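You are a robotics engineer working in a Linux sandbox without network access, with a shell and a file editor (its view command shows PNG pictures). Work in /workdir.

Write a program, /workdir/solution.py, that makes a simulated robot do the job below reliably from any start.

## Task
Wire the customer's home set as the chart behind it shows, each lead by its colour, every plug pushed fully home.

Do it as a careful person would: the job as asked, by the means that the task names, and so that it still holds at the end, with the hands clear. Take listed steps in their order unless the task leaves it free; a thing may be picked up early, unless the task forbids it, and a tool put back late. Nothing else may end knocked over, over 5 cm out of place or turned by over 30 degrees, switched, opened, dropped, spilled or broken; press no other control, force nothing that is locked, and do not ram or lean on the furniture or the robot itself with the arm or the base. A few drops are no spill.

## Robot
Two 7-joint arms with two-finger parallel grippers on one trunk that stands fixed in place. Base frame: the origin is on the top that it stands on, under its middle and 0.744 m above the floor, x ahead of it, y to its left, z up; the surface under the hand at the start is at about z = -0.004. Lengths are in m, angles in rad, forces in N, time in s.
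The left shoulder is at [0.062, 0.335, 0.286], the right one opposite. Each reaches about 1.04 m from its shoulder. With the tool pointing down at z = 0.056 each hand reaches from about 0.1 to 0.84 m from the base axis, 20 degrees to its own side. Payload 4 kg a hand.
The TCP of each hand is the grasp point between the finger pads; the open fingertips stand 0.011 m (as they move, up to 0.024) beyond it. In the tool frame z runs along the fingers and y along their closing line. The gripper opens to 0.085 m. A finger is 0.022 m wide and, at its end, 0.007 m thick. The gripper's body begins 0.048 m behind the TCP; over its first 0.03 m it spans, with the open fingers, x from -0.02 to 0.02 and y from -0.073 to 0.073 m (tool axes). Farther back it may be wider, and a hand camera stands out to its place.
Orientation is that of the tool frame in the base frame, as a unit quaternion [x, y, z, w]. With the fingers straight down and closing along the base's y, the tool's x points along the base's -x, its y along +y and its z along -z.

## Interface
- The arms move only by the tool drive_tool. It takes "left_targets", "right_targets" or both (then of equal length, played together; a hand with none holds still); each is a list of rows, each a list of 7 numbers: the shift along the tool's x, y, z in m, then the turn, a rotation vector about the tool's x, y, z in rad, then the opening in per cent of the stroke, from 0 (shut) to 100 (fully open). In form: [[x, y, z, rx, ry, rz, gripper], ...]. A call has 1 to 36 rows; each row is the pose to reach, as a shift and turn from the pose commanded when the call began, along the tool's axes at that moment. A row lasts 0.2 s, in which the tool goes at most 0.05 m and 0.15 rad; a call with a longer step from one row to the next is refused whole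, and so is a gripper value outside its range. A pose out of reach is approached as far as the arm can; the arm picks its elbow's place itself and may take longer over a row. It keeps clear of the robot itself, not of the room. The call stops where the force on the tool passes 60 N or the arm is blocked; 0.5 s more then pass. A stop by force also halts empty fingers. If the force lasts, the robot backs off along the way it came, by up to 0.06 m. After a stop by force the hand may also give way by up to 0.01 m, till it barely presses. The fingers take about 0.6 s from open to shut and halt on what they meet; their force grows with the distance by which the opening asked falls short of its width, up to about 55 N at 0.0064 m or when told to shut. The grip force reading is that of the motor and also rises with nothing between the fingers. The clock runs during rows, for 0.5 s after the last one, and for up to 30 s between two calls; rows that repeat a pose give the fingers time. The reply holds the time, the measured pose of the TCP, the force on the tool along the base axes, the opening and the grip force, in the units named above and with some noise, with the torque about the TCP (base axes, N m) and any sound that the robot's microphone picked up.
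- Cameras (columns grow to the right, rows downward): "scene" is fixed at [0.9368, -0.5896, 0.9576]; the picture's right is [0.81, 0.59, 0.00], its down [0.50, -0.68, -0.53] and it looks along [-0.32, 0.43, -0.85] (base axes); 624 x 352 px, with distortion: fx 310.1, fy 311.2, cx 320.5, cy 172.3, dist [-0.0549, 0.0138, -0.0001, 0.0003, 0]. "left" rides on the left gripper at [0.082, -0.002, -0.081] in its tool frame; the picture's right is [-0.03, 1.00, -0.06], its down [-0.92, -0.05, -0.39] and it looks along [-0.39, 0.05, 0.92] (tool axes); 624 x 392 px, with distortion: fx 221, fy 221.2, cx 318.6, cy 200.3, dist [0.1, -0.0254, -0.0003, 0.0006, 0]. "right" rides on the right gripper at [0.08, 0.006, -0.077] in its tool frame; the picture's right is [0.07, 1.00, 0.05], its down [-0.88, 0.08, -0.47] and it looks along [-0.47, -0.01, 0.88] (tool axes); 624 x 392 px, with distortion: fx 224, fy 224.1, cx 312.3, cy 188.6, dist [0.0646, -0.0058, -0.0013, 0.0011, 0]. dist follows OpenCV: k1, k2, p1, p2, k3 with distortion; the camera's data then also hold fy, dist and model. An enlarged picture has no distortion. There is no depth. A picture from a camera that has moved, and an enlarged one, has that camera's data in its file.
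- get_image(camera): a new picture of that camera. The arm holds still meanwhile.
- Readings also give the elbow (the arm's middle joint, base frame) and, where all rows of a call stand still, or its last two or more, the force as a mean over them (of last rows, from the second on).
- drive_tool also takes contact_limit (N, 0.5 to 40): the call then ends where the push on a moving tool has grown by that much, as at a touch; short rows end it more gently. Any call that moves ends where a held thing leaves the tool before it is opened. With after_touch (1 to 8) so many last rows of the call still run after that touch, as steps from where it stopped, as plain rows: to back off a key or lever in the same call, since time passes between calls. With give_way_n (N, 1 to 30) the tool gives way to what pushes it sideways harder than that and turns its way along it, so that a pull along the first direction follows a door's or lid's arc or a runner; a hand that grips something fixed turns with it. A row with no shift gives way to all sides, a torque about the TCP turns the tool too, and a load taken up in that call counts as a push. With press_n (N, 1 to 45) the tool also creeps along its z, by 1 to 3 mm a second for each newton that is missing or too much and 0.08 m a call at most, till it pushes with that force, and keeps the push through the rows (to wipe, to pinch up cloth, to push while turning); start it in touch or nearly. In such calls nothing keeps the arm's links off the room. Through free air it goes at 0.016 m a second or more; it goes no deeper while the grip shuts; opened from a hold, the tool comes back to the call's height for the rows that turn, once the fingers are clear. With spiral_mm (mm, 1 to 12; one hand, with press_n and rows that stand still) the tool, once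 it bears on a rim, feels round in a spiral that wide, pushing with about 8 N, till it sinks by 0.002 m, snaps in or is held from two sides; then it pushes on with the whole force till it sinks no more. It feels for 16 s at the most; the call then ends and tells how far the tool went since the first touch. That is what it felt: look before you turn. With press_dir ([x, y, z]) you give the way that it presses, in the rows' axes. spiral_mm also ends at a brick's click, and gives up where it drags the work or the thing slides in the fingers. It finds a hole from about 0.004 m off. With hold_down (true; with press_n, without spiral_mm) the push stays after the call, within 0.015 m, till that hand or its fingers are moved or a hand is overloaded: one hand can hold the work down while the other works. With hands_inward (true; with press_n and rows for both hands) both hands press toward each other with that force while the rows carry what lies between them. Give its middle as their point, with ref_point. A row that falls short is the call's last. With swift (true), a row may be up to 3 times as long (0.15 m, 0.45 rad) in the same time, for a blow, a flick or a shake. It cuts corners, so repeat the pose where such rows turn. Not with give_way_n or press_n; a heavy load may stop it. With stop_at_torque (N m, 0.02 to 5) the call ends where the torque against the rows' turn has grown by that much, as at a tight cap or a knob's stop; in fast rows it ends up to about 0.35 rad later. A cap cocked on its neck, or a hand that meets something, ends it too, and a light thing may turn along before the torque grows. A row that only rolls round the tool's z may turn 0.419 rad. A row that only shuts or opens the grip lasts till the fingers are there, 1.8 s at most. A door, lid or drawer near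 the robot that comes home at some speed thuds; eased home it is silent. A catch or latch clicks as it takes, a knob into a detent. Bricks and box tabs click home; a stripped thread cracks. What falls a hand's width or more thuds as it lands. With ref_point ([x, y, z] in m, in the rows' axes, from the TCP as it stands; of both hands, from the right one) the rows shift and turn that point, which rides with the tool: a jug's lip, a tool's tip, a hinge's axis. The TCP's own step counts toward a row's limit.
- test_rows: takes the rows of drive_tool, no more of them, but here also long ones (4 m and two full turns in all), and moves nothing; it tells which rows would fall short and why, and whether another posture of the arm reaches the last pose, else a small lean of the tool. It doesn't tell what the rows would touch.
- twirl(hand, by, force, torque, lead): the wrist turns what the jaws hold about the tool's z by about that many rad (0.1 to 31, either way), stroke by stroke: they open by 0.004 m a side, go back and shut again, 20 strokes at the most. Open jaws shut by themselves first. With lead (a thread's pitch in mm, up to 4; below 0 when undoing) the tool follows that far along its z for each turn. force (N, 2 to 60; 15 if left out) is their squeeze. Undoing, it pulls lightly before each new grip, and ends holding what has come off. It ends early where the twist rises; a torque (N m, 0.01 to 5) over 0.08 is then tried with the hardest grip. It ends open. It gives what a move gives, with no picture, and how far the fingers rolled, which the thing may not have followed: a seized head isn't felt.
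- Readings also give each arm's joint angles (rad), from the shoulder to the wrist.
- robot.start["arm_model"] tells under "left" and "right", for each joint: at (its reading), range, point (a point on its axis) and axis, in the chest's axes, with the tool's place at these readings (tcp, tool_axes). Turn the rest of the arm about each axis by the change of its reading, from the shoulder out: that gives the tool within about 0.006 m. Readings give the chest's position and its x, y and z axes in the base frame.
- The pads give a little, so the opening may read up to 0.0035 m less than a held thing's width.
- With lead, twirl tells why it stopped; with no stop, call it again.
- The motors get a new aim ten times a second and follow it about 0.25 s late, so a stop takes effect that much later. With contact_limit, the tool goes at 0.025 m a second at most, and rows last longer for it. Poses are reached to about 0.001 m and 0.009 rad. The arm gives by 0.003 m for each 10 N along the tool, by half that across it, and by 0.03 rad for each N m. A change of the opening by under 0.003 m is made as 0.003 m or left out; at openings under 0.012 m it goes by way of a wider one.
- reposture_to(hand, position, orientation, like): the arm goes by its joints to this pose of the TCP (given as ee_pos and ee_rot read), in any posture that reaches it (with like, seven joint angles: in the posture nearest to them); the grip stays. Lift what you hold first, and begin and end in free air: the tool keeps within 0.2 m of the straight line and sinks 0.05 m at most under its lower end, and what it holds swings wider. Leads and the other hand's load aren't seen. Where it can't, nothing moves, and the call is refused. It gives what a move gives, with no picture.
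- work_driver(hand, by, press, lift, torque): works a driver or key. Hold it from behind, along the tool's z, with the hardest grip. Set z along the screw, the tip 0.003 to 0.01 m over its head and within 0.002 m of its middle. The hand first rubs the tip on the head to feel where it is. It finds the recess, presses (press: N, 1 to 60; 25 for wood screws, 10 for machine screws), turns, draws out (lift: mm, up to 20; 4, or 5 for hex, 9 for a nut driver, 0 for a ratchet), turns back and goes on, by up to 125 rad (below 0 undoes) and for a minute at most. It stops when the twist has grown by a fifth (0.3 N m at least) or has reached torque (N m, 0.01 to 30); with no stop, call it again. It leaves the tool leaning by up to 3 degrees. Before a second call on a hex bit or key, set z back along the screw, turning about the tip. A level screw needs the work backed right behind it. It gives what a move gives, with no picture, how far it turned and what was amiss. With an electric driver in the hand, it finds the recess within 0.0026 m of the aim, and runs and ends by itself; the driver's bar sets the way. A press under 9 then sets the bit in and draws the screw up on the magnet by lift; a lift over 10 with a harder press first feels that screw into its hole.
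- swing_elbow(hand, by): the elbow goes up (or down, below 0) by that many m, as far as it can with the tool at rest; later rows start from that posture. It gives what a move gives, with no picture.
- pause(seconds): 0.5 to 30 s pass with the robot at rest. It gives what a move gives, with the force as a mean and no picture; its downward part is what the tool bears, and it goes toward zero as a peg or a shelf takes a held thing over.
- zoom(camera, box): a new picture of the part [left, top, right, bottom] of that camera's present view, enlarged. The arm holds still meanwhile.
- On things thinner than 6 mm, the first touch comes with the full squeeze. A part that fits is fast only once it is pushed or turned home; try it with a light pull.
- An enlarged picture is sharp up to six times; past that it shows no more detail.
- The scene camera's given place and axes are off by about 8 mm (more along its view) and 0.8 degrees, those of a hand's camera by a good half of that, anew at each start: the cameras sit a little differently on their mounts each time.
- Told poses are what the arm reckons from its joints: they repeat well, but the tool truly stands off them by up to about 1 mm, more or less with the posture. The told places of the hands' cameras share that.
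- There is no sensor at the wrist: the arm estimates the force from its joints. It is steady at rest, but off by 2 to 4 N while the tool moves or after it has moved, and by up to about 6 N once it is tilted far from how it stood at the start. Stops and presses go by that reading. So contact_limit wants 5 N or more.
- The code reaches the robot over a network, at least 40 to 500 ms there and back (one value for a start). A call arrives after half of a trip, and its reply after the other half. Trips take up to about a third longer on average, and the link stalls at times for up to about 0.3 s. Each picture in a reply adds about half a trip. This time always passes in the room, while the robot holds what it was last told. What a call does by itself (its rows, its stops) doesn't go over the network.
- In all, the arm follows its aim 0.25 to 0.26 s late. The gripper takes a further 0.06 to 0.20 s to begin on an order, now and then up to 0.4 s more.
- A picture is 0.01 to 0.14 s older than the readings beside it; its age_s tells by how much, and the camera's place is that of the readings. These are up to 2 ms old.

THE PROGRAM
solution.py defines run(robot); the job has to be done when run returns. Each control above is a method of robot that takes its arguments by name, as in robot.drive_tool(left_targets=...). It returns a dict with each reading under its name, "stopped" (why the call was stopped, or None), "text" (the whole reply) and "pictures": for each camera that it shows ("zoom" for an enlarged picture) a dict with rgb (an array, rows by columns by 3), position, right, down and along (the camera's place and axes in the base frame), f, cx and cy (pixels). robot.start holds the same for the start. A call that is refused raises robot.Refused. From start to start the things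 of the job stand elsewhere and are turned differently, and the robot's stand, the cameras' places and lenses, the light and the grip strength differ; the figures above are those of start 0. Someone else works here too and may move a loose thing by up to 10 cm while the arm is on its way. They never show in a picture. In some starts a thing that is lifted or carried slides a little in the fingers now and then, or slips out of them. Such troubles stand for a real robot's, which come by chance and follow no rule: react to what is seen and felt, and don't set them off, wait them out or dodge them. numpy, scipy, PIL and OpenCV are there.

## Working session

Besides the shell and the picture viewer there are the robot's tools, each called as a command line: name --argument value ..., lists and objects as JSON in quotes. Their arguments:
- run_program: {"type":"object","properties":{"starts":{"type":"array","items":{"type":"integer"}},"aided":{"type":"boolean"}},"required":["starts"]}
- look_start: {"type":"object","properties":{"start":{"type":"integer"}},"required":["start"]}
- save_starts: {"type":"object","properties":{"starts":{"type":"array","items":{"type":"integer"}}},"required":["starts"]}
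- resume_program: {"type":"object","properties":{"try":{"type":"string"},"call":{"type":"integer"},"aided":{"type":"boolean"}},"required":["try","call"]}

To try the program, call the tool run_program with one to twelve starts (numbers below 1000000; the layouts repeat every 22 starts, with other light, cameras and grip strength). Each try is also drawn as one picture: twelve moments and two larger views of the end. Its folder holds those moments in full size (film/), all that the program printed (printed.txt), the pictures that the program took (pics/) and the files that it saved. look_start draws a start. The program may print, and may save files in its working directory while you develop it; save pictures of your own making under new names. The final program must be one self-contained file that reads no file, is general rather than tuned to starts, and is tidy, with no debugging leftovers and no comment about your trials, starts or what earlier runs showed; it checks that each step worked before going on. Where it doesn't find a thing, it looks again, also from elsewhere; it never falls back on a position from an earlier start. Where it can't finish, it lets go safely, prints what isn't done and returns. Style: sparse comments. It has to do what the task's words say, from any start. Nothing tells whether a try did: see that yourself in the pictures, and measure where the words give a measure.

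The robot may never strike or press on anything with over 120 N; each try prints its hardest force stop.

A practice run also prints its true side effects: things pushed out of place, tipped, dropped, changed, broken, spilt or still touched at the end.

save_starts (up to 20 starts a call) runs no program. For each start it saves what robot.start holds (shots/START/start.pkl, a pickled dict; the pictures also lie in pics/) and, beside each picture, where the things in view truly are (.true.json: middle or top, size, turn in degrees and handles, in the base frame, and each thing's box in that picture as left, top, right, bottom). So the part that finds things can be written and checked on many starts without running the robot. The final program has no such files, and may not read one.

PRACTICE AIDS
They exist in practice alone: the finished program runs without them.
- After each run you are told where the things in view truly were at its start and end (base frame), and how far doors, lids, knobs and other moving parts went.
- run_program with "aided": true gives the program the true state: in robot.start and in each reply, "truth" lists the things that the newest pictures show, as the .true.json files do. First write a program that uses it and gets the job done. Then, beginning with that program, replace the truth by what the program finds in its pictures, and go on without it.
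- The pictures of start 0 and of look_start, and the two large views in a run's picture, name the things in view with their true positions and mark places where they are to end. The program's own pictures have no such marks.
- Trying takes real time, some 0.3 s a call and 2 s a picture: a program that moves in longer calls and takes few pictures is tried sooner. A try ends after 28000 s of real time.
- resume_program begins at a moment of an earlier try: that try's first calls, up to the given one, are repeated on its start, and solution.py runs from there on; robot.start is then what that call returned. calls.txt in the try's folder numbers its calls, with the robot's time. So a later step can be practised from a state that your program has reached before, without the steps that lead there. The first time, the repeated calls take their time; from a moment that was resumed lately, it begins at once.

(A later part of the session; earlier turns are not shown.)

```bash
cd /workdir && cat src/a_base.py src/b_view.py src/c_arm.py
```

```text
"""Wires the home set: reads the chart, finds the sockets, and plugs in each lead by its colour."""
import collections
import contextlib
import functools
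import itertools
from dataclasses import dataclass, replace

import cv2
import numpy as np
from scipy import ndimage
from scipy.optimize import least_squares, linear_sum_assignment
from scipy.sparse.csgraph import dijkstra
from scipy.spatial.transform import Rotation

UP = np.array([0.0, 0.0, 1.0])
COLOURS = ("black", "green", "blue", "red", "yellow", "white")


class Trouble(Exception):
    """A step did not work."""


class OutOfReach(Trouble):
    """An arm cannot get to a pose."""


# Geometry. A pose is [x, y, z, lean about x, lean about y, heading]; at zero the fingers point
# down and the hand's camera is on the far side.

def unit(v):
    return v / np.maximum(np.linalg.norm(v, axis=-1, keepdims=True), 1e-12)


def turn(vector):
    return Rotation.from_rotvec(vector).as_matrix()


def level(heading):
    return np.array([np.cos(heading), np.sin(heading), 0.0])


def wrap(angle):
    return (angle + np.pi) % (2 * np.pi) - np.pi


def axes_of(pose):
    return turn(pose[..., 3:] * (1 - UP)) @ turn(pose[..., 3:] * UP) @ np.diag([1.0, -1.0, -1.0])


def pose_of(point, axes):
    lean = unit(np.cross(axes[:, 2], UP)) * np.arccos(np.clip(-axes[2, 2], -1, 1))
    ahead = turn(lean).T @ axes[:, 0]
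    return np.r_[point, lean[:2], np.arctan2(ahead[1], ahead[0])]


def hand_pose(point, heading, tilt=0.0, towards=None):
    towards = heading if towards is None else towards
    return np.r_[point, tilt * np.sin(towards), -tilt * np.cos(towards), wrap(heading)]


def shifted(pose, shift):
    return pose + np.r_[shift, 0, 0, 0]


def steps(poses, pace=1.0):
    path = []
    for a, b in zip(poses, poses[1:]):
        size = max(np.linalg.norm((b - a)[:3]) / 0.035, np.linalg.norm((b - a)[3:]) / 0.12)
        path.extend(np.linspace(a, b, int(size / pace) + 2)[1:])
    return path


def grid(origin, row_axis, rows, column_axis, columns):
    return origin + rows[:, None, None] * row_axis + columns[None, :, None] * column_axis


def on_level(eye, point, z):
    """Where the ray from an eye through a point meets a level plane."""
    return eye + (point - eye) * (z - eye[2]) / (point - eye)[2]


def peak(values):
    """Index of the greatest value, refined by a parabola."""
    i = int(np.clip(np.argmax(values), 1, len(values) - 2))
    a, b, c = values[i - 1:i + 2]
    return i + np.clip((a - c) / min(2 * (a - 2 * b + c), -1e-9), -1, 1)


def first_of_each(values):
    return np.sort(np.unique(values, return_index=True)[1])


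def finger_reach(opening):
    """How far the fingertips stand beyond the TCP; they swing on a parallel linkage."""
    return np.sqrt(0.0575 ** 2 - (opening / 2 - 0.0057) ** 2) - 0.0332


def finger_parts(opening):
    """The corners of each finger's pad, the pad's backing and the linkage, in the tool's axes."""
    sections = [(11, [(0, 0), (7, 0), (7, -37.5), (0, -37.5)]),
                (7.5, [(7, -6), (14, -12), (20, -42), (7, -42)]),
                (14, [(1, -40), (8, -37), (31, -44), (48, -75), (1, -75)]),
                (20, [(0, -43), (5, -38), (14, -40), (16, -50), (0, -50)])]
    parts = [np.array([(x, y, z) for x in (-half, half) for y, z in outline]) / 1000
             + [0, opening / 2, finger_reach(opening)] for half, outline in sections]
    parts[3] = np.vstack([parts[3], [(x, y, -0.07) for x in (-0.02, 0.02) for y in (0.005, 0.03)]])
    return parts + [part * [1, -1, 1] for part in parts]


@functools.cache
def hand_points(opening):
    """Points along the edges of the fingers and of the hand with its camera."""
    palm = list(itertools.product((-0.04, 0.11), (-0.06, 0.06), (-0.07, -0.2)))
    return np.vstack([np.linspace(a, b, 13) for part in finger_parts(opening) + [palm]
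                      for a, b in itertools.combinations(part, 2) if a[0] == b[0]])


# Cameras

class View:
    """An undistorted picture with its camera."""

    def __init__(self, picture, mount, hand=None, opening=None, cast=0.0):
        self.hand, self.opening, self.cast = hand, opening, cast
        self.rgb = np.ascontiguousarray(picture["rgb"], np.uint8)
        self.f = picture["f"]
        self.centre = np.array([picture["cx"], picture["cy"]]) - 0.5
        self.told_eye = np.array(picture["position"])
        self.told_axes = np.column_stack([picture[k] for k in ("right", "down", "along")])
        self.remount(mount)

    def remount(self, mount):
        self.eye = self.told_eye + self.told_axes @ mount[:3]
        self.axes = self.told_axes @ turn(mount[3:])
        self.cut_out = self.colours = None

    def project(self, points):
        local = (points - self.eye) @ self.axes
        return self.centre + self.f * local[..., :2] / np.maximum(local[..., 2:], 1e-3)

    def sights(self, pixels):
        flat = (np.asarray(pixels) - self.centre) / self.f
        return np.concatenate([flat, np.ones_like(flat[..., :1])], -1)

    def ground(self, z):
        """Where each pixel's ray meets a level plane."""
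        height, width = self.rgb.shape[:2]
        rays = self.sights(np.dstack(np.meshgrid(np.arange(width), np.arange(height)))) @ self.axes.T
        return self.eye + rays * (self.eye[2] - z) / np.maximum(-rays[..., 2:], 1e-3)

    def sample(self, points, image=None):
        """The picture at a 2-D array of points; NaN where they are out of view."""
        image = np.asarray(self.rgb if image is None else image, np.float32)
        pixels = np.float32(np.clip(self.project(points), -9, 9999))
        return cv2.remap(image, pixels, None, cv2.INTER_LINEAR, borderValue=(np.nan,) * 4)

    def hand_mask(self):
        """The pixels that the gripper's own fingers hide."""
        mask = np.zeros(self.rgb.shape[:2], np.uint8)
        for part in finger_parts(self.opening):
            corners = self.project(self.hand[:3] + part @ axes_of(self.hand).T)
            cv2.fillConvexPoly(mask, cv2.convexHull(np.int32(np.round(corners))), 1)
        return cv2.dilate(mask, np.ones((3, 3)), iterations=1 + int(self.f / 400)) > 0

    def unhidden(self):
        if self.cut_out is None:
            self.cut_out = np.float32(np.where(self.hand_mask()[..., None], np.nan, self.rgb))
        return self.cut_out


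def match_features(views):
    sift, found, pairs = cv2.SIFT_create(contrastThreshold=0.015), {}, []
    for i, view in enumerate(views):
        keys, codes = sift.detectAndCompute(cv2.cvtColor(view.rgb, cv2.COLOR_RGB2GRAY), None)
        small = np.array([key.size < 10 for key in keys])
        if small.sum() > 10:
            found[i] = view.sights(cv2.KeyPoint_convert(keys)[small] - 0.25), codes[small]
    for i, j in itertools.combinations(found, 2):
        if np.linalg.norm(views[i].eye - views[j].eye) < 0.03:
            continue
        for best, second in cv2.BFMatcher().knnMatch(found[i][1], found[j][1], k=2):
            a, b = found[i][0][best.queryIdx], found[j][0][best.trainIdx]
            if best.distance < 0.75 * second.distance and np.linalg.norm(a - b) > 0.02:
                pairs.append([i, j, *a, *b])
    return np.array(pairs).reshape(-1, 8)


def locate_pads(views):
    """Where the point between the open finger pads lies in the camera's axes."""
    view, tool = views[0], axes_of(views[0].hand)
    # In mm from the tip of a pad's inner face; the first three run round its light flank.
    edges = np.array([[[11, 7, -4], [11, 7, -36]], [[11, 6.5, -37.5], [11, 2, -37.5]],
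                      [[11, 1.2, -36], [11, 1.2, -4]], [[-11, 0, -25], [-11, 0, -4]],
                      [[-7, 0, 0], [7, 0, 0]], [[10, 1.5, -1], [10, 6.5, -1]]]) / 1000
    edges += [0, view.opening / 2, finger_reach(view.opening)]
    edges = view.hand[:3] + np.vstack([edges, edges[:, ::-1] * [1, -1, 1]]) @ tool.T
    normals = unit(view.project(edges[:, 1]) - view.project(edges[:, 0]))[:, ::-1] * [-1, 1]
    points = np.linspace(edges[:, 0], edges[:, 1], 12)
    grey = np.mean([np.log(v.rgb.mean(2) + 10) for v in views if v.f == view.f], 0)
    slope = np.dstack([ndimage.gaussian_filter(grey, 0.8, order) for order in ((0, 1), (1, 0))])
    shift = np.zeros(3)
    for step, across, along in ((0.0005, 7, 24), (0.0001, 4, 6)):
        trials = np.mgrid[-across:across + 1, -across:across + 1, -along:along + 1]
        trials = shift + step * trials.reshape(3, -1).T @ tool.T
        seen = view.sample(trials[:, None] + points.reshape(-1, 3), slope)
        rise = (np.nan_to_num(seen).reshape(-1, *points.shape[:2], 2).mean(1) * normals).sum(2)
        strength = np.where(np.arange(12) % 6 < 3, np.maximum(rise, 0), np.abs(rise))
        shift = trials[np.argmax(np.sqrt(strength + 0.01).sum(1))]
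    return (view.hand[:3] + shift - view.eye) @ view.axes


def calibrate(views):
    """Finds how a camera truly sits on its hand. Returns that and the points it saw."""
    pairs = match_features(views)
    told_eyes = np.array([view.told_eye for view in views])
    told_axes = np.array([view.told_axes for view in views])
    f = np.array([view.f for view in views])

    def cross_rays(mount, pairs):
        i, j = pairs[:, :2].astype(int).T
        eyes, axes = told_eyes + told_axes @ mount[:3], told_axes @ turn(mount[3:])
        a = np.einsum("nij,nj->ni", axes[i], pairs[:, 2:5])
        b = np.einsum("nij,nj->ni", axes[j], pairs[:, 5:8])
        base, normal = eyes[j] - eyes[i], np.cross(a, b)
        slope = np.c_[np.einsum("nji,nj->ni", axes[i], np.cross(b, base))[:, :2] / f[i, None],
                      np.einsum("nji,nj->ni", axes[j], np.cross(a, base))[:, :2] / f[j, None]]
        miss = (normal * base).sum(1) / np.linalg.norm(slope, axis=1)
        spread = (normal ** 2).sum(1) + 1e-12
        depth = (np.cross(base, b) * normal).sum(1) / spread
        return miss, depth, spread, eyes[i] + a * depth[:, None]

    def misfit(mount):
        views[0].remount(mount)
        tcp = (views[0].hand[:3] - views[0].eye) @ views[0].axes
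        return np.r_[cross_rays(mount, pairs[good])[0] / 0.3, mount / 0.01,
                     np.repeat([(tcp - seen) / 0.0002 for seen in pads], 30)]

    mount, pads = np.zeros(6), []
    for gate in (8, 4, 2, 1.2, 1):
        miss, depth, spread, points = cross_rays(mount, pairs)
        good = (np.abs(miss) < gate) & (depth > 0.14) & (depth < 3)
        if good.sum() < 40:
            raise Trouble("a hand camera shows too little to be calibrated")
        mount = least_squares(misfit, mount, loss="soft_l1", x_scale=0.01).x
        for view in views:
            view.remount(mount)
        if 1 < gate <= 2:
            pads = [locate_pads(views)]
    return mount, points[good & (spread > 0.015)]


# Arms

UPPER_ARM, FOREARM, HAND = 0.4207, 0.3144, 0.3095
JOINT_LOW = np.array([-3.05, -2.2, -3.05, 0.15, -3.05, 0.08, -3.08])
JOINT_HIGH = np.array([3.05, 2.2, 3.05, 2.55, 3.05, 2.1, 3.08])
JOINT_STIFFNESS = np.array([1200] * 4 + [280] * 3)
# Upper arm, forearm and wrist as bent tubes: share of the length, outward bend, radius.
LINK_SHAPES = [((0.5, 0.58, 0.68, 0.8, 1), (0, 0.012, 0.025, 0.028, 0.026), (0.046, 0.046, 0.046, 0.044, 0.046)),
               ((0, 0.4, 0.7, 1), (-0.026, -0.022, 0, 0), (0.045, 0.042, 0.038, 0.045)),
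               ((0, 1), (0, 0), (0.06, 0.06))]
ARM_MARGIN = 0.003
WASHED_OUT = 224  # a picture as bright as this is taken again
OVERLAP = 0.12  # how far an arm works beyond the robot's middle


class Arm:
    """One arm, with a model of its links to keep them off the partition it reaches over."""

    def __init__(self, robot, name, readings):
        self.robot, self.name, self.readings = robot, name, readings
        self.side = 1 if name == "left" else -1
        self.shoulder = np.array([0.06, 0.33 * self.side, 0.2855])
        self.signs = np.array([-self.side, 1, self.side, 1, self.side, 1, self.side])
        self.mount, self.cast = np.zeros(6), 0.0
        self.opening = 0.085
        self.wall = None
        self.sockets = {}
        self.snapped = False

    def read(self, what):
        return np.array(self.readings[f"{self.name}_{what}"], float)

    @property
    def pose(self):
        return pose_of(self.read("ee_pos"), Rotation.from_quat(self.read("ee_rot")).as_matrix())

    @property
    def joints(self):
        return self.read("joint angles") * self.signs

    def serves(self, point, extra=0.0):
        return point[1] * self.side > -OVERLAP - extra

    def bearing(self, points):
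        return np.arctan2(*(points - self.shoulder).T[1::-1])

    def links(self, joints):
        offsets = {1: [0, 0.0117 * self.side, 0], 2: [0, -0.0127 * self.side, UPPER_ARM],
                   4: [0, 0, FOREARM], 6: [0, 0, HAND]}
        frame = np.tile(np.eye(3), (len(joints), 1, 1))
        points, hinges = [np.tile(self.shoulder, (len(joints), 1))], []
        for k, axis in enumerate((2, 1, 2, 1, 2, 1, 2)):
            hinges.append(frame[:, :, axis])
            frame = frame @ turn(joints[:, k, None] * np.eye(3)[axis])
            points.append(points[-1] + frame @ np.array(offsets.get(k, [0.0, 0.0, 0.0])))
        return np.stack(points, 1), np.stack(hinges, 1), frame * [-1, -1, 1]

    def room(self, joints):
        """Gap between the links and the partition; a joint near its stop counts as a small gap."""
        points, hinges, _ = self.links(joints)
        outward = hinges[:, 3] * self.side
        ends = [(points[:, 2], points[:, 3] + 0.0127 * outward),
                (points[:, 3], points[:, 5]), (points[:, 5], points[:, 7])]
        gaps = [0.03 * np.minimum(joints - JOINT_LOW, JOINT_HIGH - joints).min(1)]
        for (a, b), (share, bend, radius) in zip(ends, LINK_SHAPES):
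            bend, radius = (np.interp(np.linspace(0, 1, 32), share, v)[:, None] for v in (bend, radius))
            balls = np.linspace(a, b, 32) + bend[..., None] * outward
            gaps.append((self.wall.distance(balls) - radius).min(0) if self.wall else np.ones(len(joints)))
        return np.min(gaps, 0)

    def follow(self, joints, poses):
        """Where the joints go on a short way to these poses, and the room that is left there."""
        goal = axes_of(poses)
        for _ in range(3):
            points, hinges, frame = self.links(joints)
            twist = Rotation.from_matrix(goal @ frame.swapaxes(1, 2)).as_rotvec()
            error = np.c_[poses[..., :3] - points[:, 7], twist]
            motion = np.concatenate([np.cross(hinges, points[:, 7:] - points[:, :7]), hinges], 2)
            gram = motion.swapaxes(1, 2) @ motion + 1e-5 * np.eye(6)
            joints = joints + (motion @ np.linalg.solve(gram, error[..., None]))[..., 0]
        return joints, np.where(np.abs(error).max(1) < 0.002, self.room(joints), -1.0)

    def postures(self, poses):
        """For each pose a fan of elbow-up postures, and their room."""
        swivel = np.tile(np.linspace(-1.05, 1.05, 15), len(poses))[:, None]
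        poses = np.repeat(poses, 15, 0)
        goal = axes_of(poses)
        wrist = poses[:, :3] - HAND * goal[:, :, 2] - self.shoulder
        span, line = np.linalg.norm(wrist, axis=1, keepdims=True), unit(wrist)
        along = np.minimum((UPPER_ARM ** 2 - FOREARM ** 2 + span ** 2) / (2 * span), 0.42)
        above = unit(UP - line * line[:, 2:])
        out = np.cos(swivel) * above + np.sin(swivel) * np.cross(line, above)
        elbow = along * line + np.sqrt(UPPER_ARM ** 2 - along ** 2) * out
        frame, joints = np.tile(np.eye(3), (len(poses), 1, 1)), []
        for link in (elbow, wrist - elbow, goal[:, :, 2]):
            x, y, z = np.einsum("nji,nj->in", frame, link)
            joints += [np.arctan2(y, x), np.arctan2(np.hypot(x, y), z)]
            frame = frame @ Rotation.from_euler("ZY", np.transpose(joints[-2:])).as_matrix()
        x, y, _ = np.einsum("nji,nj->in", frame, -goal[:, :, 0])
        joints, room = self.follow(np.transpose(joints + [np.arctan2(y, x)]), poses)
        return joints.reshape(-1, 15, 7), room.reshape(-1, 15)

    def slack(self, poses):
        """Room to spare at each pose in the best posture; positive where it can be reached."""
        return self.postures(np.array(poses))[1].max(1) - ARM_MARGIN - 0.001

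    def spans(self, *poses):
        """Whether the hand can go through these poses in one posture."""
        joints, least = (v[0] for v in self.postures(poses[0][None]))
        for pose in steps(poses):
            joints, room = self.follow(joints, pose)
            least = np.minimum(least, room)
        return least.max() > ARM_MARGIN + 0.001

    def give(self, force):
        """How far the hand yields to a force on it."""
        points, hinges, frame = (v[0] for v in self.links(self.joints[None]))
        motion = np.c_[np.cross(hinges, points[7] - points[:7]), hinges]
        bend = (motion[:, :3] @ force / JOINT_STIFFNESS) @ motion
        return shifted(bend, 0.0003 * frame[:, 2] * (frame[:, 2] @ force))

    def rows(self, path):
        here, axes = self.pose[:3], axes_of(self.pose)
        path = np.array(path)
        twist = Rotation.from_matrix(axes.T @ axes_of(path)).as_rotvec()
        opening = np.full(len(path), np.clip(self.opening / 0.085 * 100, 0, 100))
        return {f"{self.name}_targets": np.c_[(path[:, :3] - here) @ axes, twist, opening].tolist()}

    def drive(self, path, **options):
        """Plays a path; returns why it was stopped, if it was."""
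        for first in range(0, len(path), 24):
            self.readings.update(self.robot.drive_tool(**self.rows(path[first:first + 24]), **options))
            self.snapped |= "snap" in self.readings["text"]
            if self.readings["stopped"]:
                break
        return self.readings["stopped"]

    def move(self, *poses, pace=1.0, **options):
        return self.drive(steps([self.pose, *poses, poses[-1]], pace), **options)

    def grip(self, opening):
        self.opening = opening
        self.drive([self.pose] * 3)
        return float(self.read("grip_width"))

    def prepare(self, path, push=None, margin=ARM_MARGIN):
        """Swings the elbow to suit a path; returns the room at each step as far as it then gets."""
        now = self.joints
        fan = np.vstack([now, self.postures(self.pose[None])[0][0]])
        swing = np.min([self.follow(joints, self.pose)[1] for joints in np.linspace(now, fan, 6)], 0)
        margin = np.clip(swing[0] - 0.0005, -0.01, margin)
        joints, rooms = fan, np.zeros((len(path), len(fan)))
        for step, pose in enumerate(path):
            joints, rooms[step] = self.follow(joints, pose)
        clear = np.logical_and.accumulate(rooms > margin) & np.r_[True, swing[1:] > margin]
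        worth = np.log(np.where(clear, rooms, 1).min(0).clip(0.001, 0.012)) - 0.1 * np.abs(fan - now).max(1)
        worth[0] += 0.3
        if push is not None:
            # The wrist's motors limit a push; it is strongest where two of them share the load.
            points, hinges, _ = self.links(joints)
            worth -= 15 * np.abs(np.cross(hinges[:, 4:], points[:, 7:] - points[:, 4:7]) @ push).max(1)
        best = int(np.argmax(worth + 10 * clear.sum(0)))
        if best:
            self.swing_elbow(now, fan[best])
        return rooms[clear[:, best], best]

    def get_ready(self, *poses, push=None):
        """Takes a posture in which the hand can go through these poses without an elbow swing."""
        path = steps([self.pose, *poses])
        if all(len(self.prepare(path, push, margin)) < len(path) for margin in (ARM_MARGIN, ARM_MARGIN / 2)):
            raise OutOfReach(f"the {self.name} arm has no room there")

    def travel(self, *poses, pace=1.0, **options):
        """Goes through the poses, swinging the elbow wherever the room runs out."""
        path = steps([self.pose, *poses], pace)
        while path:
            rooms = self.prepare(path)
            count = len(rooms)
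            if count == 0:
                raise OutOfReach(f"the {self.name} arm cannot get there over the partition")
            if count < len(path) and rooms.max() > 2 * ARM_MARGIN:
                count = np.flatnonzero(rooms > 2 * ARM_MARGIN)[-1] + 1
            leg, path = path[:count], path[count:]
            if self.drive(leg + leg[-1:], **options):
                raise Trouble(f"the {self.name} arm was stopped: {self.readings['stopped']}")

    def swing_elbow(self, now, goal):
        """Changes posture in steps small enough for the hand to stay where it is."""
        pose = self.pose
        stray = np.linalg.norm(self.links((now + goal)[None] / 2)[0][0, 7] - pose[:3])
        for joints in np.linspace(now, goal, 2 + int(np.sqrt(stray / 0.003)))[1:]:
            self.reposture(pose, self.follow(joints[None], pose)[0][0])

    def reposture(self, pose, joints):
        self.readings.update(self.robot.reposture_to(
            hand=self.name, position=pose[:3].tolist(), like=(joints * self.signs).tolist(),
            orientation=Rotation.from_matrix(axes_of(pose)).as_quat().tolist()))

    def look(self, at=None, across=None):
        """A picture of the whole view, or of about `across` metres around a point."""
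        first = self.robot.start["pictures"][self.name]
        height, width = first["rgb"].shape[:2]
        middle, size = np.zeros(2), width
        if at is not None:
            at = axes_of(self.pose).T @ (at - self.pose[:3])
            at = Rotation.from_quat(self.robot.start[f"{self.name}_ee_rot"]).apply(at)
            at += self.robot.start[f"{self.name}_ee_pos"]
            lens = View(first, self.mount)
            flat = (lens.project(at) - lens.centre) / lens.f
            middle = lens.centre + lens.f * flat * (1 + first.get("dist", [0])[0] * flat @ flat)
            size = np.clip(across * lens.f / abs((at - lens.eye) @ lens.axes[:, 2]), 104, width)
        size = np.array([size, size * (height - 4) / width]).astype(int)
        corner = np.clip(middle - size / 2, 0, [width, height] - size).astype(int)
        box, pictures = [*corner.tolist(), *(corner + size).tolist()], {}
        for _ in range(6):
            if min(pictures, default=255) > WASHED_OUT:
                picture = self.robot.zoom(camera=self.name, box=box)["pictures"]["zoom"]
                pictures[np.median(picture["rgb"])] = picture
        return View(pictures[min(pictures)], self.mount, self.pose, self.read("grip_width"), self.cast)


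def move_both(arms, poses):
    for arm, pose in zip(arms, poses):
        pose[5] = arm.pose[5] + wrap(pose[5] - arm.pose[5])
    count = max(len(steps([arm.pose, pose])) for arm, pose in zip(arms, poses))
    rows = {}
    for arm, pose in zip(arms, poses):
        rows.update(arm.rows([*np.linspace(arm.pose, pose, count + 1)[1:], pose]))
    arms[0].readings.update(arms[0].robot.drive_tool(**rows))
    if arms[0].readings["stopped"]:
        raise Trouble(f"the arms were stopped: {arms[0].readings['stopped']}")
```

```bash
cd /workdir && cat src/j_job.py
```

```text
# The job

LOOKOUTS = ((0.44, 0, 0.49, 0, 0.25), (0.4, 0.03, 0.48, -0.7, 0.2), (0.48, 0.05, 0.47, -1.35, 0.15),
            (0.58, 0.02, 0.45, -1.0, 0.25), (0.57, 0, 0.45, 0, 0.2), (0.58, -0.02, 0.45, 1.0, 0.25),
            (0.5, -0.04, 0.47, 1.4, 0.15))
HOVER, LEAD_IN, CATCH = 0.062, 0.018, 0.0043
ROUNDS = 60


class Job:
    def __init__(self, robot):
        self.readings = dict(robot.start)
        self.arms = [Arm(robot, name, self.readings) for name in ("left", "right")]
        self.wall = self.bench = self.spare = self.floor = self.agenda = None
        self.loose, self.setbacks, self.phantoms, self.hauls = {}, [], [], []
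        self.tries = collections.Counter()
        self.chance = np.random.default_rng(0)

    # Getting about

    def rest_pose(self, arm, out=0.2, z=0.3):
        along = (0.42 * arm.side - self.wall.point(out, 0, 0)[1]) / self.wall.along[1]
        return hand_pose(self.wall.point(out, along, z), 0, 0.3)

    def route(self, arm, pose):
        """Takes the empty hand to a pose: straight if it can, else high over the devices."""
        bench, opening = self.bench, max(arm.opening, float(arm.read("grip_width")))
        if bench.clears(steps([arm.pose, pose], 0.3), opening).all():
            with contextlib.suppress(OutOfReach):
                return arm.travel(pose)
        ends = [bench.local(end[:3]) for end in (arm.pose, pose)]
        arm.travel(*(hand_pose(bench.point(min(out, 0.03), along, 0.23), 0, 0.25) for out, along, _ in ends), pose)

    def rest(self, arm):
        if np.linalg.norm(arm.pose - self.rest_pose(arm)) > 0.05:
            self.route(arm, self.rest_pose(arm))

    def go(self, arm, pose):
        self.rest(self.arms[arm is self.arms[0]])
        self.route(arm, pose)

    def nearer_arm(self, point):
        return self.arms[int(point[1] < 0)]

    def arm_for(self, socket):
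        return max(self.arms, key=lambda arm: (socket in arm.sockets, arm is self.nearer_arm(socket.centre)))

    def vantage(self, arm, point, spread=(np.zeros(3),), tilts=(0.1, 0.2, 0.3, 0.42)):
        """Poses near a point, as far out and as upright as the arm easily manages."""
        arm.opening = 0.085
        for rise, back, tilt in itertools.product((0, 0.02, 0.05), np.arange(0, 0.2, 0.015), tilts):
            middle = point + rise * UP - back * self.wall.normal
            poses = [hand_pose(middle + shift, self.wall.heading, tilt + 3 * rise) for shift in spread]
            if arm.slack(poses).min() > 0.004 and self.bench.clears(poses, arm.opening).all():
                return poses
        raise OutOfReach(f"the {arm.name} arm cannot look there")

    def ease_up(self, arm, pose):
        """Raises the hand gently, shedding a lead that has caught on a finger."""
        for shake in (0.02, -0.04, 0.05, -0.06):
            with contextlib.suppress(Trouble):
                return arm.travel(pose, pace=0.5, contact_limit=7)
            if not self.readings["stopped"]:
                return
            note("caught", force=arm.read("force"))
            across = level(arm.pose[5] + np.pi / 2)
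            aside = np.copysign(shake, arm.read("force") @ across if shake > 0 else -arm.read("force") @ across)
            slack = shifted(arm.pose, aside / 2 * across - 0.2 * self.bench.local(arm.pose[:3])[2] * UP)
            if self.bench.clears([slack], arm.opening)[0]:
                with contextlib.suppress(Trouble):
                    arm.travel(slack, pace=0.3, contact_limit=7)
        raise Trouble(f"the {arm.name} hand is caught")

    def let_go(self, arm):
        if arm.opening == 0:
            arm.grip(max(float(arm.read("grip_width")) + 0.007, 0.012))
        height = self.bench.local(arm.pose[:3])[2]
        if height < 0.08:
            across = axes_of(arm.pose)[:, 1]
            self.ease_up(arm, shifted(arm.pose, (0.095 - height) * unit(UP - across[2] * across)))

    def withdraw(self, arm):
        self.let_go(arm)
        _, along, height = self.bench.local(arm.pose[:3])
        if height < 0.2:
            self.ease_up(arm, *self.vantage(arm, self.bench.point(0.08, max(along, -0.05), 0.22)))

    # Finding things

    def orient(self):
        """Looks about from above the partition to calibrate the cameras and find the set."""
        arms, lanes, views = self.arms, (0.15, -0.37), ([], [])
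        move_both(arms, [hand_pose([*a.pose[:2], max(0.425, a.pose[2])], a.pose[5]) for a in arms])
        move_both(arms, [hand_pose([*a.pose[:2], 0.5], a.pose[5], tilt, 0.0) for a, tilt in zip(arms, (0.35, 0.21))])
        for arm, lane in zip(arms, lanes):
            pose = hand_pose([0.44, lane, 0.49], 0, 0.25)
            arm.reposture(pose, arm.postures(pose[None])[0][0, 7])
        for sway in (0, -0.05, 0.05):
            for x, y, z, heading, tilt in LOOKOUTS:
                move_both(arms, [hand_pose([x, lane + y + sway, z], heading, tilt, 0.0) for lane in lanes])
                for arm, seen in zip(arms, views):
                    seen.append(arm.look())
            with contextlib.suppress(Trouble):
                (arms[0].mount, left), (arms[1].mount, right) = map(calibrate, views)
                cloud = np.vstack([left, right])
                self.wall = arms[0].wall = arms[1].wall = Wall(cloud, views[0] + views[1])
                self.bench = Bench(self.wall, cloud)
                break
        else:
            raise Trouble("the set and its chart were not found")
        move_both(arms, [hand_pose([0.52, 0.42 * arm.side, 0.5], 0, 0.25) for arm in arms])
        for arm in arms:
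            arm.travel(self.rest_pose(arm, 0.13, 0.47), self.rest_pose(arm))
        return views[0] + views[1]

    def map_sockets(self):
        bench, sightings = self.bench, {arm: [] for arm in self.arms}
        for offset, height in ((0, 0.115), (0.028, 0.1), (0.014, 0.13)):
            for arm in self.arms:
                for along in np.arange(-0.04 - offset, bench.length + 0.09 + 3 * offset, 0.056)[::-arm.side]:
                    face = bench.point(0, along, SOCKET_HEIGHT)
                    if arm.serves(face, 0.05):
                        with contextlib.suppress(OutOfReach):
                            self.go(arm, *self.vantage(arm, bench.point(0.085, along, height)))
                            view = arm.look(face, 0.24)
                            sightings[arm] += [(view, *blob) for blob in socket_blobs(view, face, bench.heading)]
            sockets = locate_sockets(sum(sightings.values(), []), bench)
            if sorted(s.shape for s in sockets) == sorted(2 * [kind.socket for kind in KINDS.values()]):
                break
        else:
            raise Trouble(f"found {len(sockets)} sockets, which do not match the leads")
        bench.align(sockets)
        for arm, seen in sightings.items():
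            arm.cast = colour_cast([view for view, *_ in seen], bench) if seen else 0.0
            for socket in (socket for socket in sockets if arm.serves(socket.centre)):
                places = [on_level(view.eye, place, socket.centre[2]) for view, _, place in seen]
                places = [place for place in places if np.linalg.norm(place - socket.centre) < 0.004]
                arm.sockets[socket] = np.median(places or [socket.centre], 0)

    def read_wiring(self, views):
        bench = self.bench
        for heading in (1.2, -1.2, 0):
            with contextlib.suppress(Trouble):
                return read_chart(views, self.wall, bench.sockets)
            for along in np.linspace(0, bench.length, 6):
                pose = hand_pose(bench.point(-0.04, along, 0.36), heading, 0.2, 0.0)
                self.go(self.nearer_arm(pose), pose)
                views.append(self.nearer_arm(pose).look())
        return read_chart(views, self.wall, bench.sockets)

    def open_sockets(self, colour=None):
        return [s for s in self.bench.sockets if not s.filled and colour in (None, s.colour)]

    def doubt(self, plug, records=None):
        """How often something has gone wrong with a plug in this place."""
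        return sum(other.colour == plug.colour and np.linalg.norm(other.middle - plug.middle) < 0.02
                   for other in (self.setbacks if records is None else records))

    def cable_end(self, views, plug):
        """A stand-in for the unseen plug at the other end of this plug's cable."""
        before, *_, end = self.bench.spot(follow_cable(nearest_view(views, [plug]), self.bench, plug)[-5:])
        return self.bench.lying(plug.colour, 2 * end - before, np.arctan2(*(before - end)[1::-1]))

    def survey(self):
        """Finds a loose plug for each open socket; a lead's left end belongs in its left socket."""
        bench, views, self.loose = self.bench, [], {}
        out, aside = self.chance.uniform((0.06, -0.04), (0.1, 0.04))
        first = min(self.arms, key=lambda arm: arm.pose[2])
        for along in aside + np.linspace(0.02, bench.length, 4)[::-first.side]:
            arm = self.nearer_arm(bench.point(out, along))
            self.go(arm, *self.vantage(arm, bench.point(out, along, 0.24), tilts=(0.28, 0.42)))
            views.append(arm.look(bench.point(0.14, along), 0.56))
        colours = [colour for colour in COLOURS if self.open_sockets(colour)]
        plugs = distinct([plug for view in views for colour in colours for plug in find_plugs(view, bench, colour)])
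        for plug in plugs:
            plug.score -= 0.12 * self.doubt(plug, self.phantoms) + 0.12 * (bench.local(plug.middle)[0] < 0.006)
        for colour in colours:
            sockets = self.open_sockets(colour)
            ends = [plug for plug in bench.plugged() + distinct(plugs) if plug.colour == colour]
            ends = [plug for plug in ends if np.linalg.norm(plug.tail - ends[0].tail) < CABLE_LENGTH]
            if len(ends) == 1:
                ends.append(self.cable_end(views, ends[0]))
            ends = ends[2 - len(sockets):2]
            left = sum(level(plug.heading + np.pi / 2) for plug in ends) + 0.5 * bench.along
            self.loose.update(zip(sockets, sorted(ends, key=lambda plug: plug.place([0.1, 0, 0]) @ left)))
        self.floor = Floor(bench, views, self.loose)

    def close_views(self, arm, spot):
        """Looks at a spot on the table from three sides."""
        bench, views = self.bench, []
        out, along, _ = bench.local(spot + self.chance.uniform(-0.012, 0.012, 3))
        spread = [-0.045 * bench.along, 0.045 * bench.along, 0.04 * bench.normal]
        for pose in self.vantage(arm, bench.point(max(out - 0.08, 0.01), max(along, -0.05), 0.11), spread):
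            self.go(arm, pose)
            views.append(arm.look(spot, 0.2))
        return views

    def seat(self, arm, socket, gap=0.0):
        """The plug as it sits `gap` short of home, by this arm's own sight of the socket."""
        centre = arm.sockets[socket] + gap * self.bench.normal
        return Plug(socket.colour, np.r_[centre, self.bench.heading, 0, 0, np.median(self.bench.sizes)])

    def check(self, arm, socket):
        """Looks whether a socket holds its plug, and how far short of home."""
        seat = self.seat(arm, socket)
        self.go(arm, *self.vantage(arm, seat.place([0.045, self.chance.uniform(-0.01, 0.01), 0.08])))
        view = arm.look(seat.middle, 0.12)
        seen = max((fit_plug(self.seat(arm, socket, gap), [view], self.bench, GUIDED, 0.002) for gap in (0, CATCH)),
                   key=lambda plug: plug.score)
        socket.gap, aside, _ = (seen.state[:3] - seat.state[:3]) @ seat.axes
        socket.filled = seen.score > LEAST_SCORE / 2 and abs(aside) < 0.002
        socket.home, socket.tugged = socket.home and socket.filled and socket.gap < 0.0022, False
        note("seated", score=seen.score, off=np.r_[socket.gap, aside], plug=seen, socket=self.bench.sockets.index(socket))

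    # Planning

    def can_insert(self, arm, grasps, socket, leeway=0.0):
        before, home = ([grasp.closed().hand_for(self.seat(arm, socket, gap)) for grasp in grasps]
                        for gap in (LEAD_IN, 2 * leeway))
        return (arm.slack(before) > -leeway) & self.bench.clears(home)

    def pushing_grasps(self, arm, socket):
        """The grasps in which an arm can push home a plug that stands in a socket, best first."""
        plug, grasps = self.seat(arm, socket, socket.gap), []
        for tilt, behind in itertools.product((0.08, 0.15, 0.21, 0.26, 0.3), (0.018, 0.022, 0.026)):
            pose = hand_pose(plug.place([behind - 0.016 * tilt, 0, 0.016]), plug.heading, tilt)
            grasps.append(Grasp(pose, plug, plug.kind.body[1], plug.kind.body[1] + 0.006, True))
        return list(itertools.compress(grasps, self.can_insert(arm, grasps, socket)))

    def share_out(self):
        """Leaves a socket that only one arm can fill to that arm."""
        for socket, (arm, other) in itertools.product(self.bench.sockets, itertools.permutations(self.arms)):
            if socket in arm.sockets and socket in other.sockets:
                if self.pushing_grasps(other, socket) and not self.pushing_grasps(arm, socket):
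                    del arm.sockets[socket]

    def handiness(self, arm, plugs, fills=True):
        """How well an arm gets at these plugs: under 1 not at all, over 4 to plug them straight in."""
        square, outward = np.transpose([(plug.heading, arm.bearing(plug.middle)) for plug in plugs])
        askew, crosswise = square + wrap(self.bench.heading - square).clip(-0.6, 0.6), wrap(2 * (square - outward)) / 2
        trials = [hands_on(plugs, askew, tilt, askew) for tilt in (0, 0.13, 0.26)]
        for tilt, play in ((0.45, 0.3), (0.55, 0.6), (0.55, np.pi)):
            headings = outward + crosswise - crosswise.clip(-play, play)
            trials.append(hands_on(plugs, headings, tilt, headings + (outward - headings).clip(-0.25, 0.25)))
        slack = np.array([arm.slack(trial) for trial in trials])
        direct = ((slack[:3] > 0) & [self.bench.clears(trial, 0.026) for trial in trials[:3]]).any(0)
        direct &= (np.abs(askew) < WIDEST_TURN) & fills
        worth = np.dot((1, 1, 1, 0.4), slack[2:] > 0) + 4.2 * direct + 15 * slack[1].clip(-0.01, 0.02)
        return np.where([arm.serves(plug.middle, 0.03) for plug in plugs], worth, -9)

    def spare_places(self):
        """The best places for a plug in each lane along the row, and which arm can take or lay one there."""
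        def dummies(places):
            return [bench.lying("white", spot, bench.heading) for spot in bench.spot(places)]

        bench, places, takes, lays = self.bench, [], [], []
        lanes = 1j * np.arange(-0.1, bench.length + 0.1, 0.02)
        for arm in self.arms:
            served = lanes[arm.serves(bench.spot(0.065 + lanes).T)]
            outs = [np.where(self.handiness(arm, dummies(out + 0.01 + served)) > 4, out, 0.035) for out in (0.05, 0.065)]
            places += list(np.max(outs, 0) + served)
        places = np.unique(places)
        for arm in self.arms:
            served = arm.serves(bench.spot(places).T)
< truncated lines 265-368 >
...lse 0.8) * abs(np.sin(laid.state[5]))
                    cost += over(0.025, np.linalg.norm(goals[-1].middle - plug.middle), 0.02)
                taut = abs(bench.place(spot) - mate) + trail - 0.33
                poses.append(shifted(held.pose, spot - held.tip * (1 - UP) + (0.001 - lowest) * UP))
                costs.append(cost + 30 * max(taut, 0) + 0.8 * (1 - np.cos(goals[-1].heading - bench.heading)))
        poses, places = np.array(poses), bench.place(np.array([goal.middle for goal in goals]))
        costs += 40 * np.maximum(min(place.real, 0.05) - places.real, 0)
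        costs += 10 * np.abs((places - place).real) + (4 if hauling else 12) * np.abs((places - place).imag)
        astray = between(np.delete(agenda.places[agenda.numbers], number), place, places).sum(1)
        costs += self.floor.crowding(plug.colour, places)
        costs += (0.15 if hauling else 1) * (TANGLE * astray + agenda.strain(number, places - mate, 1))
        costs += self.chance.uniform(0, 0.15 * self.tries[socket], len(costs))
        costs += 9 * ~bench.holds(np.array([goal.middle for goal in goals]))
        for batch in np.array_split(np.argsort(costs), len(costs) // 250 + 1):
            batch = batch[arm.serves(poses[batch].T, 0.03) & bench.clears(poses[batch], grasp.opening)
                          & (arm.slack(poses[batch]) > 0.001)]
            if len(batch):
                handiness = np.max([self.handiness(other, [goals[i] for i in batch], socket in other.sockets)
                                    for other in self.arms], 0)
                for best in batch[np.argsort(costs[batch] - 0.3 * handiness)[:12]]:
                    if arm.spans(self.aloft(grasp, poses[best]), poses[best]):
                        note("goal", goal=goals[best])
                        return poses[best]
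        raise OutOfReach("there is no better place for it")

    # Handling

    def take(self, arm, grasp, onward, push=None):
        """Closes the fingers on a plug, once a last look shows it still in its place."""
        plug = grasp.plug
        arm.opening = grasp.opening + 0.02
        self.go(arm, shifted(grasp.pose, HOVER * UP))
        arm.get_ready(grasp.pose, onward, push=push)
        view = arm.look(plug.middle, 0.13)
        again = fit_plug(plug, [view], self.bench, LYING, 0.002)
        shift = np.linalg.norm((again.middle - plug.middle)[:2])
        note("hover", score=again.score, shift=(again.middle - plug.middle) @ plug.axes)
        if (np.linalg.norm(grasp.tip - plug.middle) < 0.045 and view.hand_mask()[plug.mask(view)].mean() < 0.4
                and (again.score < 0.35 * plug.score or again.score > 0.6 and shift > 0.003)):
            raise Trouble("it has moved")
        arm.opening = grasp.opening
        if not arm.move(shifted(grasp.pose, 0.018 * UP), pace=0.3, contact_limit=7):
            arm.move(grasp.pose, pace=0.06, contact_limit=6)
        if self.readings["stopped"]:
            note("touch", short=arm.pose[2] - grasp.pose[2])
            if arm.pose[2] - grasp.pose[2] > 0.004:
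                raise Trouble("the fingers met something")
        width = arm.grip(0)
        note("grip", width=width, wanted=grasp.width, off=arm.pose - grasp.pose)
        if not 0.0008 < width < grasp.widest:
            raise Trouble(f"the fingers closed to {width:.4f} m")
        if grasp.width > 0.012 and abs(width - plug.kind.body[2]) < 0.0007:
            plug.state[5] = np.pi / 2
        grasp.square = grasp.square and not plug.on_side and abs(width + 0.0002 - grasp.width) < 0.0013
        if grasp.square and plug.kind.socket != "round":
            self.bench.rescale((width + 0.0002) / grasp.width)
        grasp.pose, grasp.width = arm.pose, width
        if 0.01 < width < 0.024 and np.linalg.norm(grasp.tip - plug.middle) < 0.03:
            grasp.plug = grasp.closed().plug

    def holds_well(self, arm, grasp, socket):
        """Looks how far along the plug the fingers hold it, and whether it can go in that way."""
        plug = grasp.plug
        seen = fit_plug(plug, [arm.look(plug.middle, 0.1)], self.bench, GUIDED)
        slid = (seen.middle - plug.middle) @ plug.axes[:, 0]
        note("inhand", score=seen.score, off=slid)
        if seen.score > LEAST_SCORE and abs(slid) > 0.001:
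            plug.state[:3] += slid * plug.axes[:, 0]
        return self.can_insert(arm, [grasp], socket, 0.001)[0]

    def aloft(self, grasp, pose):
        """The pose above this one at which the plug is over the others and clear of the devices."""
        out = self.bench.local(grasp.plug_at(pose).state[:3])[0]
        back = np.clip(LEAD_IN - out, 0, LEAD_IN) * self.bench.normal
        return shifted(pose, back + (0.08 - self.bench.local(pose[:3])[2]) * UP)

    def tow(self, arm, far):
        """Draws in the far plug at the other end of the held one's lead, by lifting the lead high."""
        start, (out, along, _) = arm.pose, self.bench.local(arm.pose[:3])
        far_out, far_along, _ = self.bench.local(far.middle)
        back = np.clip(far_out - np.sqrt(max(0.3 ** 2 - (far_along - along) ** 2, 0)), -0.125, 0) - out
        high = np.r_[self.bench.point(out, along, 0.32), start[3:]]
        try:
            with contextlib.suppress(OutOfReach):
                arm.travel(high, shifted(high, back * self.bench.normal), pace=0.5, contact_limit=12)
            note("tow", height=self.bench.local(arm.pose[:3])[2], seen=arm.look() and 0)
        finally:
            arm.travel(np.r_[start[:2], arm.pose[2:]], start, pace=0.5)

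    def carry(self, arm, grasp, goal, far=None):
        """Takes the held plug to a goal, sliding it out first from beneath plugs that are in."""
        bench, plug = self.bench, grasp.plug
        start = grasp.pose
        if any(np.linalg.norm((other.middle - plug.middle)[:2]) < 0.05 for other in bench.plugged()):
            back = np.clip(0.055 - bench.local(plug.state[:3])[0], 0, 0.035)
            with contextlib.suppress(Trouble):
                arm.travel(shifted(start, back * bench.normal + 0.008 * UP), pace=0.2, contact_limit=8)
            start = arm.pose
        for last in (False, True):
            try:
                if bench.local(arm.pose[:3])[2] < 0.07:
                    arm.travel(self.aloft(grasp, arm.pose), pace=0.3, contact_limit=12)
                arm.travel(self.aloft(grasp, goal), pace=0.5, contact_limit=12)
                break
            except Trouble:
                note("snag")
                for socket in bench.sockets:
                    socket.tugged |= socket.filled and abs(bench.local(socket.centre)[1] - bench.local(arm.pose[:3])[1]) < 0.15
                if last or arm.read("grip_width") < grasp.width / 2:
                    with contextlib.suppress(Trouble):
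                        arm.travel(np.r_[start[:2], arm.pose[2], start[3:]], pace=0.5, contact_limit=12)
                    raise
        if far:
            self.tow(arm, far)
        if arm.read("grip_width") < min(grasp.width, 0.012) / 2:
            raise Trouble("it slipped from the fingers")
        arm.get_ready(goal)
        arm.move(goal, pace=0.12, contact_limit=8)

    def put_down(self, arm, grasp):
        out, _, height = self.bench.local(grasp.plug_at(arm.pose).state[:3])
        down = shifted(arm.pose, (0.007 - height) * UP)
        for pose in (shifted(down, max(least - out, 0) * self.bench.normal) for least in (0.04, LEAD_IN)):
            if arm.follow(arm.joints[None], pose)[1][0] > ARM_MARGIN:
                arm.move(pose, pace=0.12, contact_limit=7)
                break

    def press(self, arm, grasp, socket):
        """Pushes the held plug harder and harder until it snaps in; tells whether it entered."""
        normal, aim = self.bench.normal, grasp.hand_for(self.seat(arm, socket, CATCH))
        outside = grasp.plug.kind.nose[0] - 0.0022
        phase = np.linspace(0, 2 * np.pi, 17)[:, None]
        rocking = np.c_[np.zeros((17, 3)), 0.012 * np.sin(2 * phase) * self.bench.along + 0.012 * np.sin(phase) * UP]

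        def push(force, rock=False):
            nonlocal aim
            held = grasp.plug_at(arm.pose)
            held.state[3:6] = self.bench.heading, 0, 0
            wanted = grasp.hand_for(held) - arm.give(force * normal)
            path = steps([arm.pose, arm.pose + wanted - aim], 0.06)
            roomy = over(arm.room(arm.joints[None])[0], 1.5 * ARM_MARGIN, ARM_MARGIN)
            stopped = arm.drive(path + (list(path[-1] + roomy * rocking) if rock else 2 * path[-1:]))
            aim = arm.pose if stopped else wanted
            gap = (grasp.plug_at(arm.pose).state[:3] - arm.sockets[socket]) @ normal
            note("push", gap=gap, force=arm.read("force") @ normal, snapped=arm.snapped, asked=force)
            return gap

        arm.snapped = False
        if arm.move(aim, pace=0.05):
            aim = arm.pose
        for force in (10, 16, 22, 28, 36, 46):
            gap = push(force, rock=force > 30)
            if arm.snapped or gap < -0.0015 or force > 10 and gap > outside:
                break
        if arm.snapped:
            push(np.clip(force, 16, 28))
        push(0)
        socket.home = arm.snapped
        return arm.snapped or gap < outside

    def insert(self, arm, grasp, socket):
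        if self.readings["stopped"] or abs(arm.read("grip_width") - grasp.width) > 0.001:
            raise Trouble("it did not get to the socket")
        note("before", plug=grasp.plug_at(arm.pose), socket=arm.sockets[socket])
        for rise in (0, 0.0012, -0.0012, 0.0024, -0.0024):
            trial = replace(grasp, pose=shifted(grasp.pose, rise * UP))
            arm.move(trial.hand_for(self.seat(arm, socket, LEAD_IN - 0.003)), pace=0.1)
            if self.press(arm, trial, socket):
                return
        raise Trouble("it does not enter the socket")

    def attempt(self, socket, arm, place, plugging):
        """Plugs a plug in, or lays it where that can be done later."""
        plug, grasp = self.loose[socket], None
        note("attempt", arm=arm.name, plug=plug, socket=self.bench.sockets.index(socket), free=plugging, place=place)
        if self.doubt(plug) % 3 < 2:
            views = self.close_views(arm, plug.place([0.03, 0, 0]))
            seen = locate_plug(plug, views, self.bench)
            note("fitted", plug=seen)
            if seen.score > LEAST_SCORE:
                if np.linalg.norm(seen.middle - self.bench.seated(socket).middle) < 0.008:
                    return self.check(self.arm_for(socket), socket)
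                plug = seen
                plug.settle(self.bench.table, np.mean([view.eye for view in views], 0))
                with contextlib.suppress(OutOfReach):
                    grasp = self.plan_grasp(arm, socket, plug, plug.tail, views, plugging and socket in arm.sockets)
            elif plug.score:
                self.phantoms.append(plug)
                raise Trouble("it is not where it seemed to be")
        if grasp is None or grasp.cost > 4 and not self.doubt(plug):
            arm, grasp = self.plan_haul(socket, plug)
        note("grasp", grasp=grasp)
        self.take(arm, grasp, self.aloft(grasp, grasp.pose))
        grasp.square = grasp.square and self.holds_well(arm, grasp, socket)
        try:
            self.carry(arm, grasp, grasp.hand_for(self.seat(arm, socket, LEAD_IN)) if grasp.square
                       else self.resting_pose(arm, grasp, socket, place), self.far_mate(socket))
            if grasp.square:
                self.insert(arm, grasp, socket)
                socket.filled = True
        except Trouble:
            self.put_down(arm, grasp)
            raise
        finally:
            self.let_go(arm)
            if grasp.square:
                self.check(arm, socket)

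    def push_home(self, socket):
        """Takes a plug that stands proud of its socket in a deep grip and pushes it again."""
        arm = self.arm_for(socket)
        note("again", socket=self.bench.sockets.index(socket))
        socket.pushes += 1
        grasps = self.pushing_grasps(arm, socket)
        if not grasps:
            raise OutOfReach("the plug cannot be pushed again")
        grasp = grasps[0]
        try:
            self.take(arm, grasp, grasp.hand_for(self.seat(arm, socket)), push=self.bench.normal)
            self.press(arm, grasp, socket)
        finally:
            self.let_go(arm)
            self.check(arm, socket)
        socket.home |= socket.filled and socket.gap < 0.0015

    def step(self):
        """Does the next thing; tells whether all is done."""
        for arm in self.arms:
            self.withdraw(arm)
        sockets = self.bench.sockets
        for socket in sockets:
            if socket.tugged:
                self.check(self.arm_for(socket), socket)
        proud = [s for s in sockets if s.filled and not s.home and s.pushes < 4]
        if proud:
            self.push_home(proud[0])
        elif self.open_sockets():
            self.survey()
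            note("survey", plugs=list(self.loose.values()), numbers=[sockets.index(s) for s in self.loose], missing=len(self.open_sockets()) - sum(p.score > 0 for p in self.loose.values()), filled=[s.filled for s in sockets])
            if self.loose:
                socket, *move = self.choose()
                try:
                    self.attempt(socket, *move)
                except Trouble:
                    self.setbacks.append(self.loose[socket])
                    raise
                finally:
                    self.tries[socket] = 0 if socket.filled else self.tries[socket] + 1
        else:
            note("final")
            for socket in sockets:
                self.check(self.arm_for(socket), socket)
            return all(socket.home or socket.filled and socket.pushes >= 4 for socket in sockets)
        return False

    def wire(self):
        views = self.orient()
        self.map_sockets()
        for socket, colour in zip(self.bench.sockets, self.read_wiring(views)):
            socket.colour = colour
        note("mapped", bench=self.bench, wall=self.wall, mounts={a.name: a.mount for a in self.arms}, sockets={a.name: list(a.sockets.values()) for a in self.arms})
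        self.plug_all()

    def plug_all(self):
        self.share_out()
        self.spare = self.spare_places()
        for _ in range(ROUNDS):
            try:
                if self.step():
                    break
            except Exception as trouble:
                note("trouble", why=str(trouble), error=trouble)


def run(robot):
    job = Job(robot)
    try:
        job.wire()
    except Trouble as trouble:
        print(f"The set is not wired: {trouble}.")
    if job.bench:
        for arm in job.arms:
            with contextlib.suppress(Trouble, robot.Refused):
                job.withdraw(arm)
                job.rest(arm)
        for number, socket in enumerate(job.bench.sockets, 1):
            if not socket.home:
                print(f"Not done: the {socket.colour} plug is not home in socket {number}.")
```

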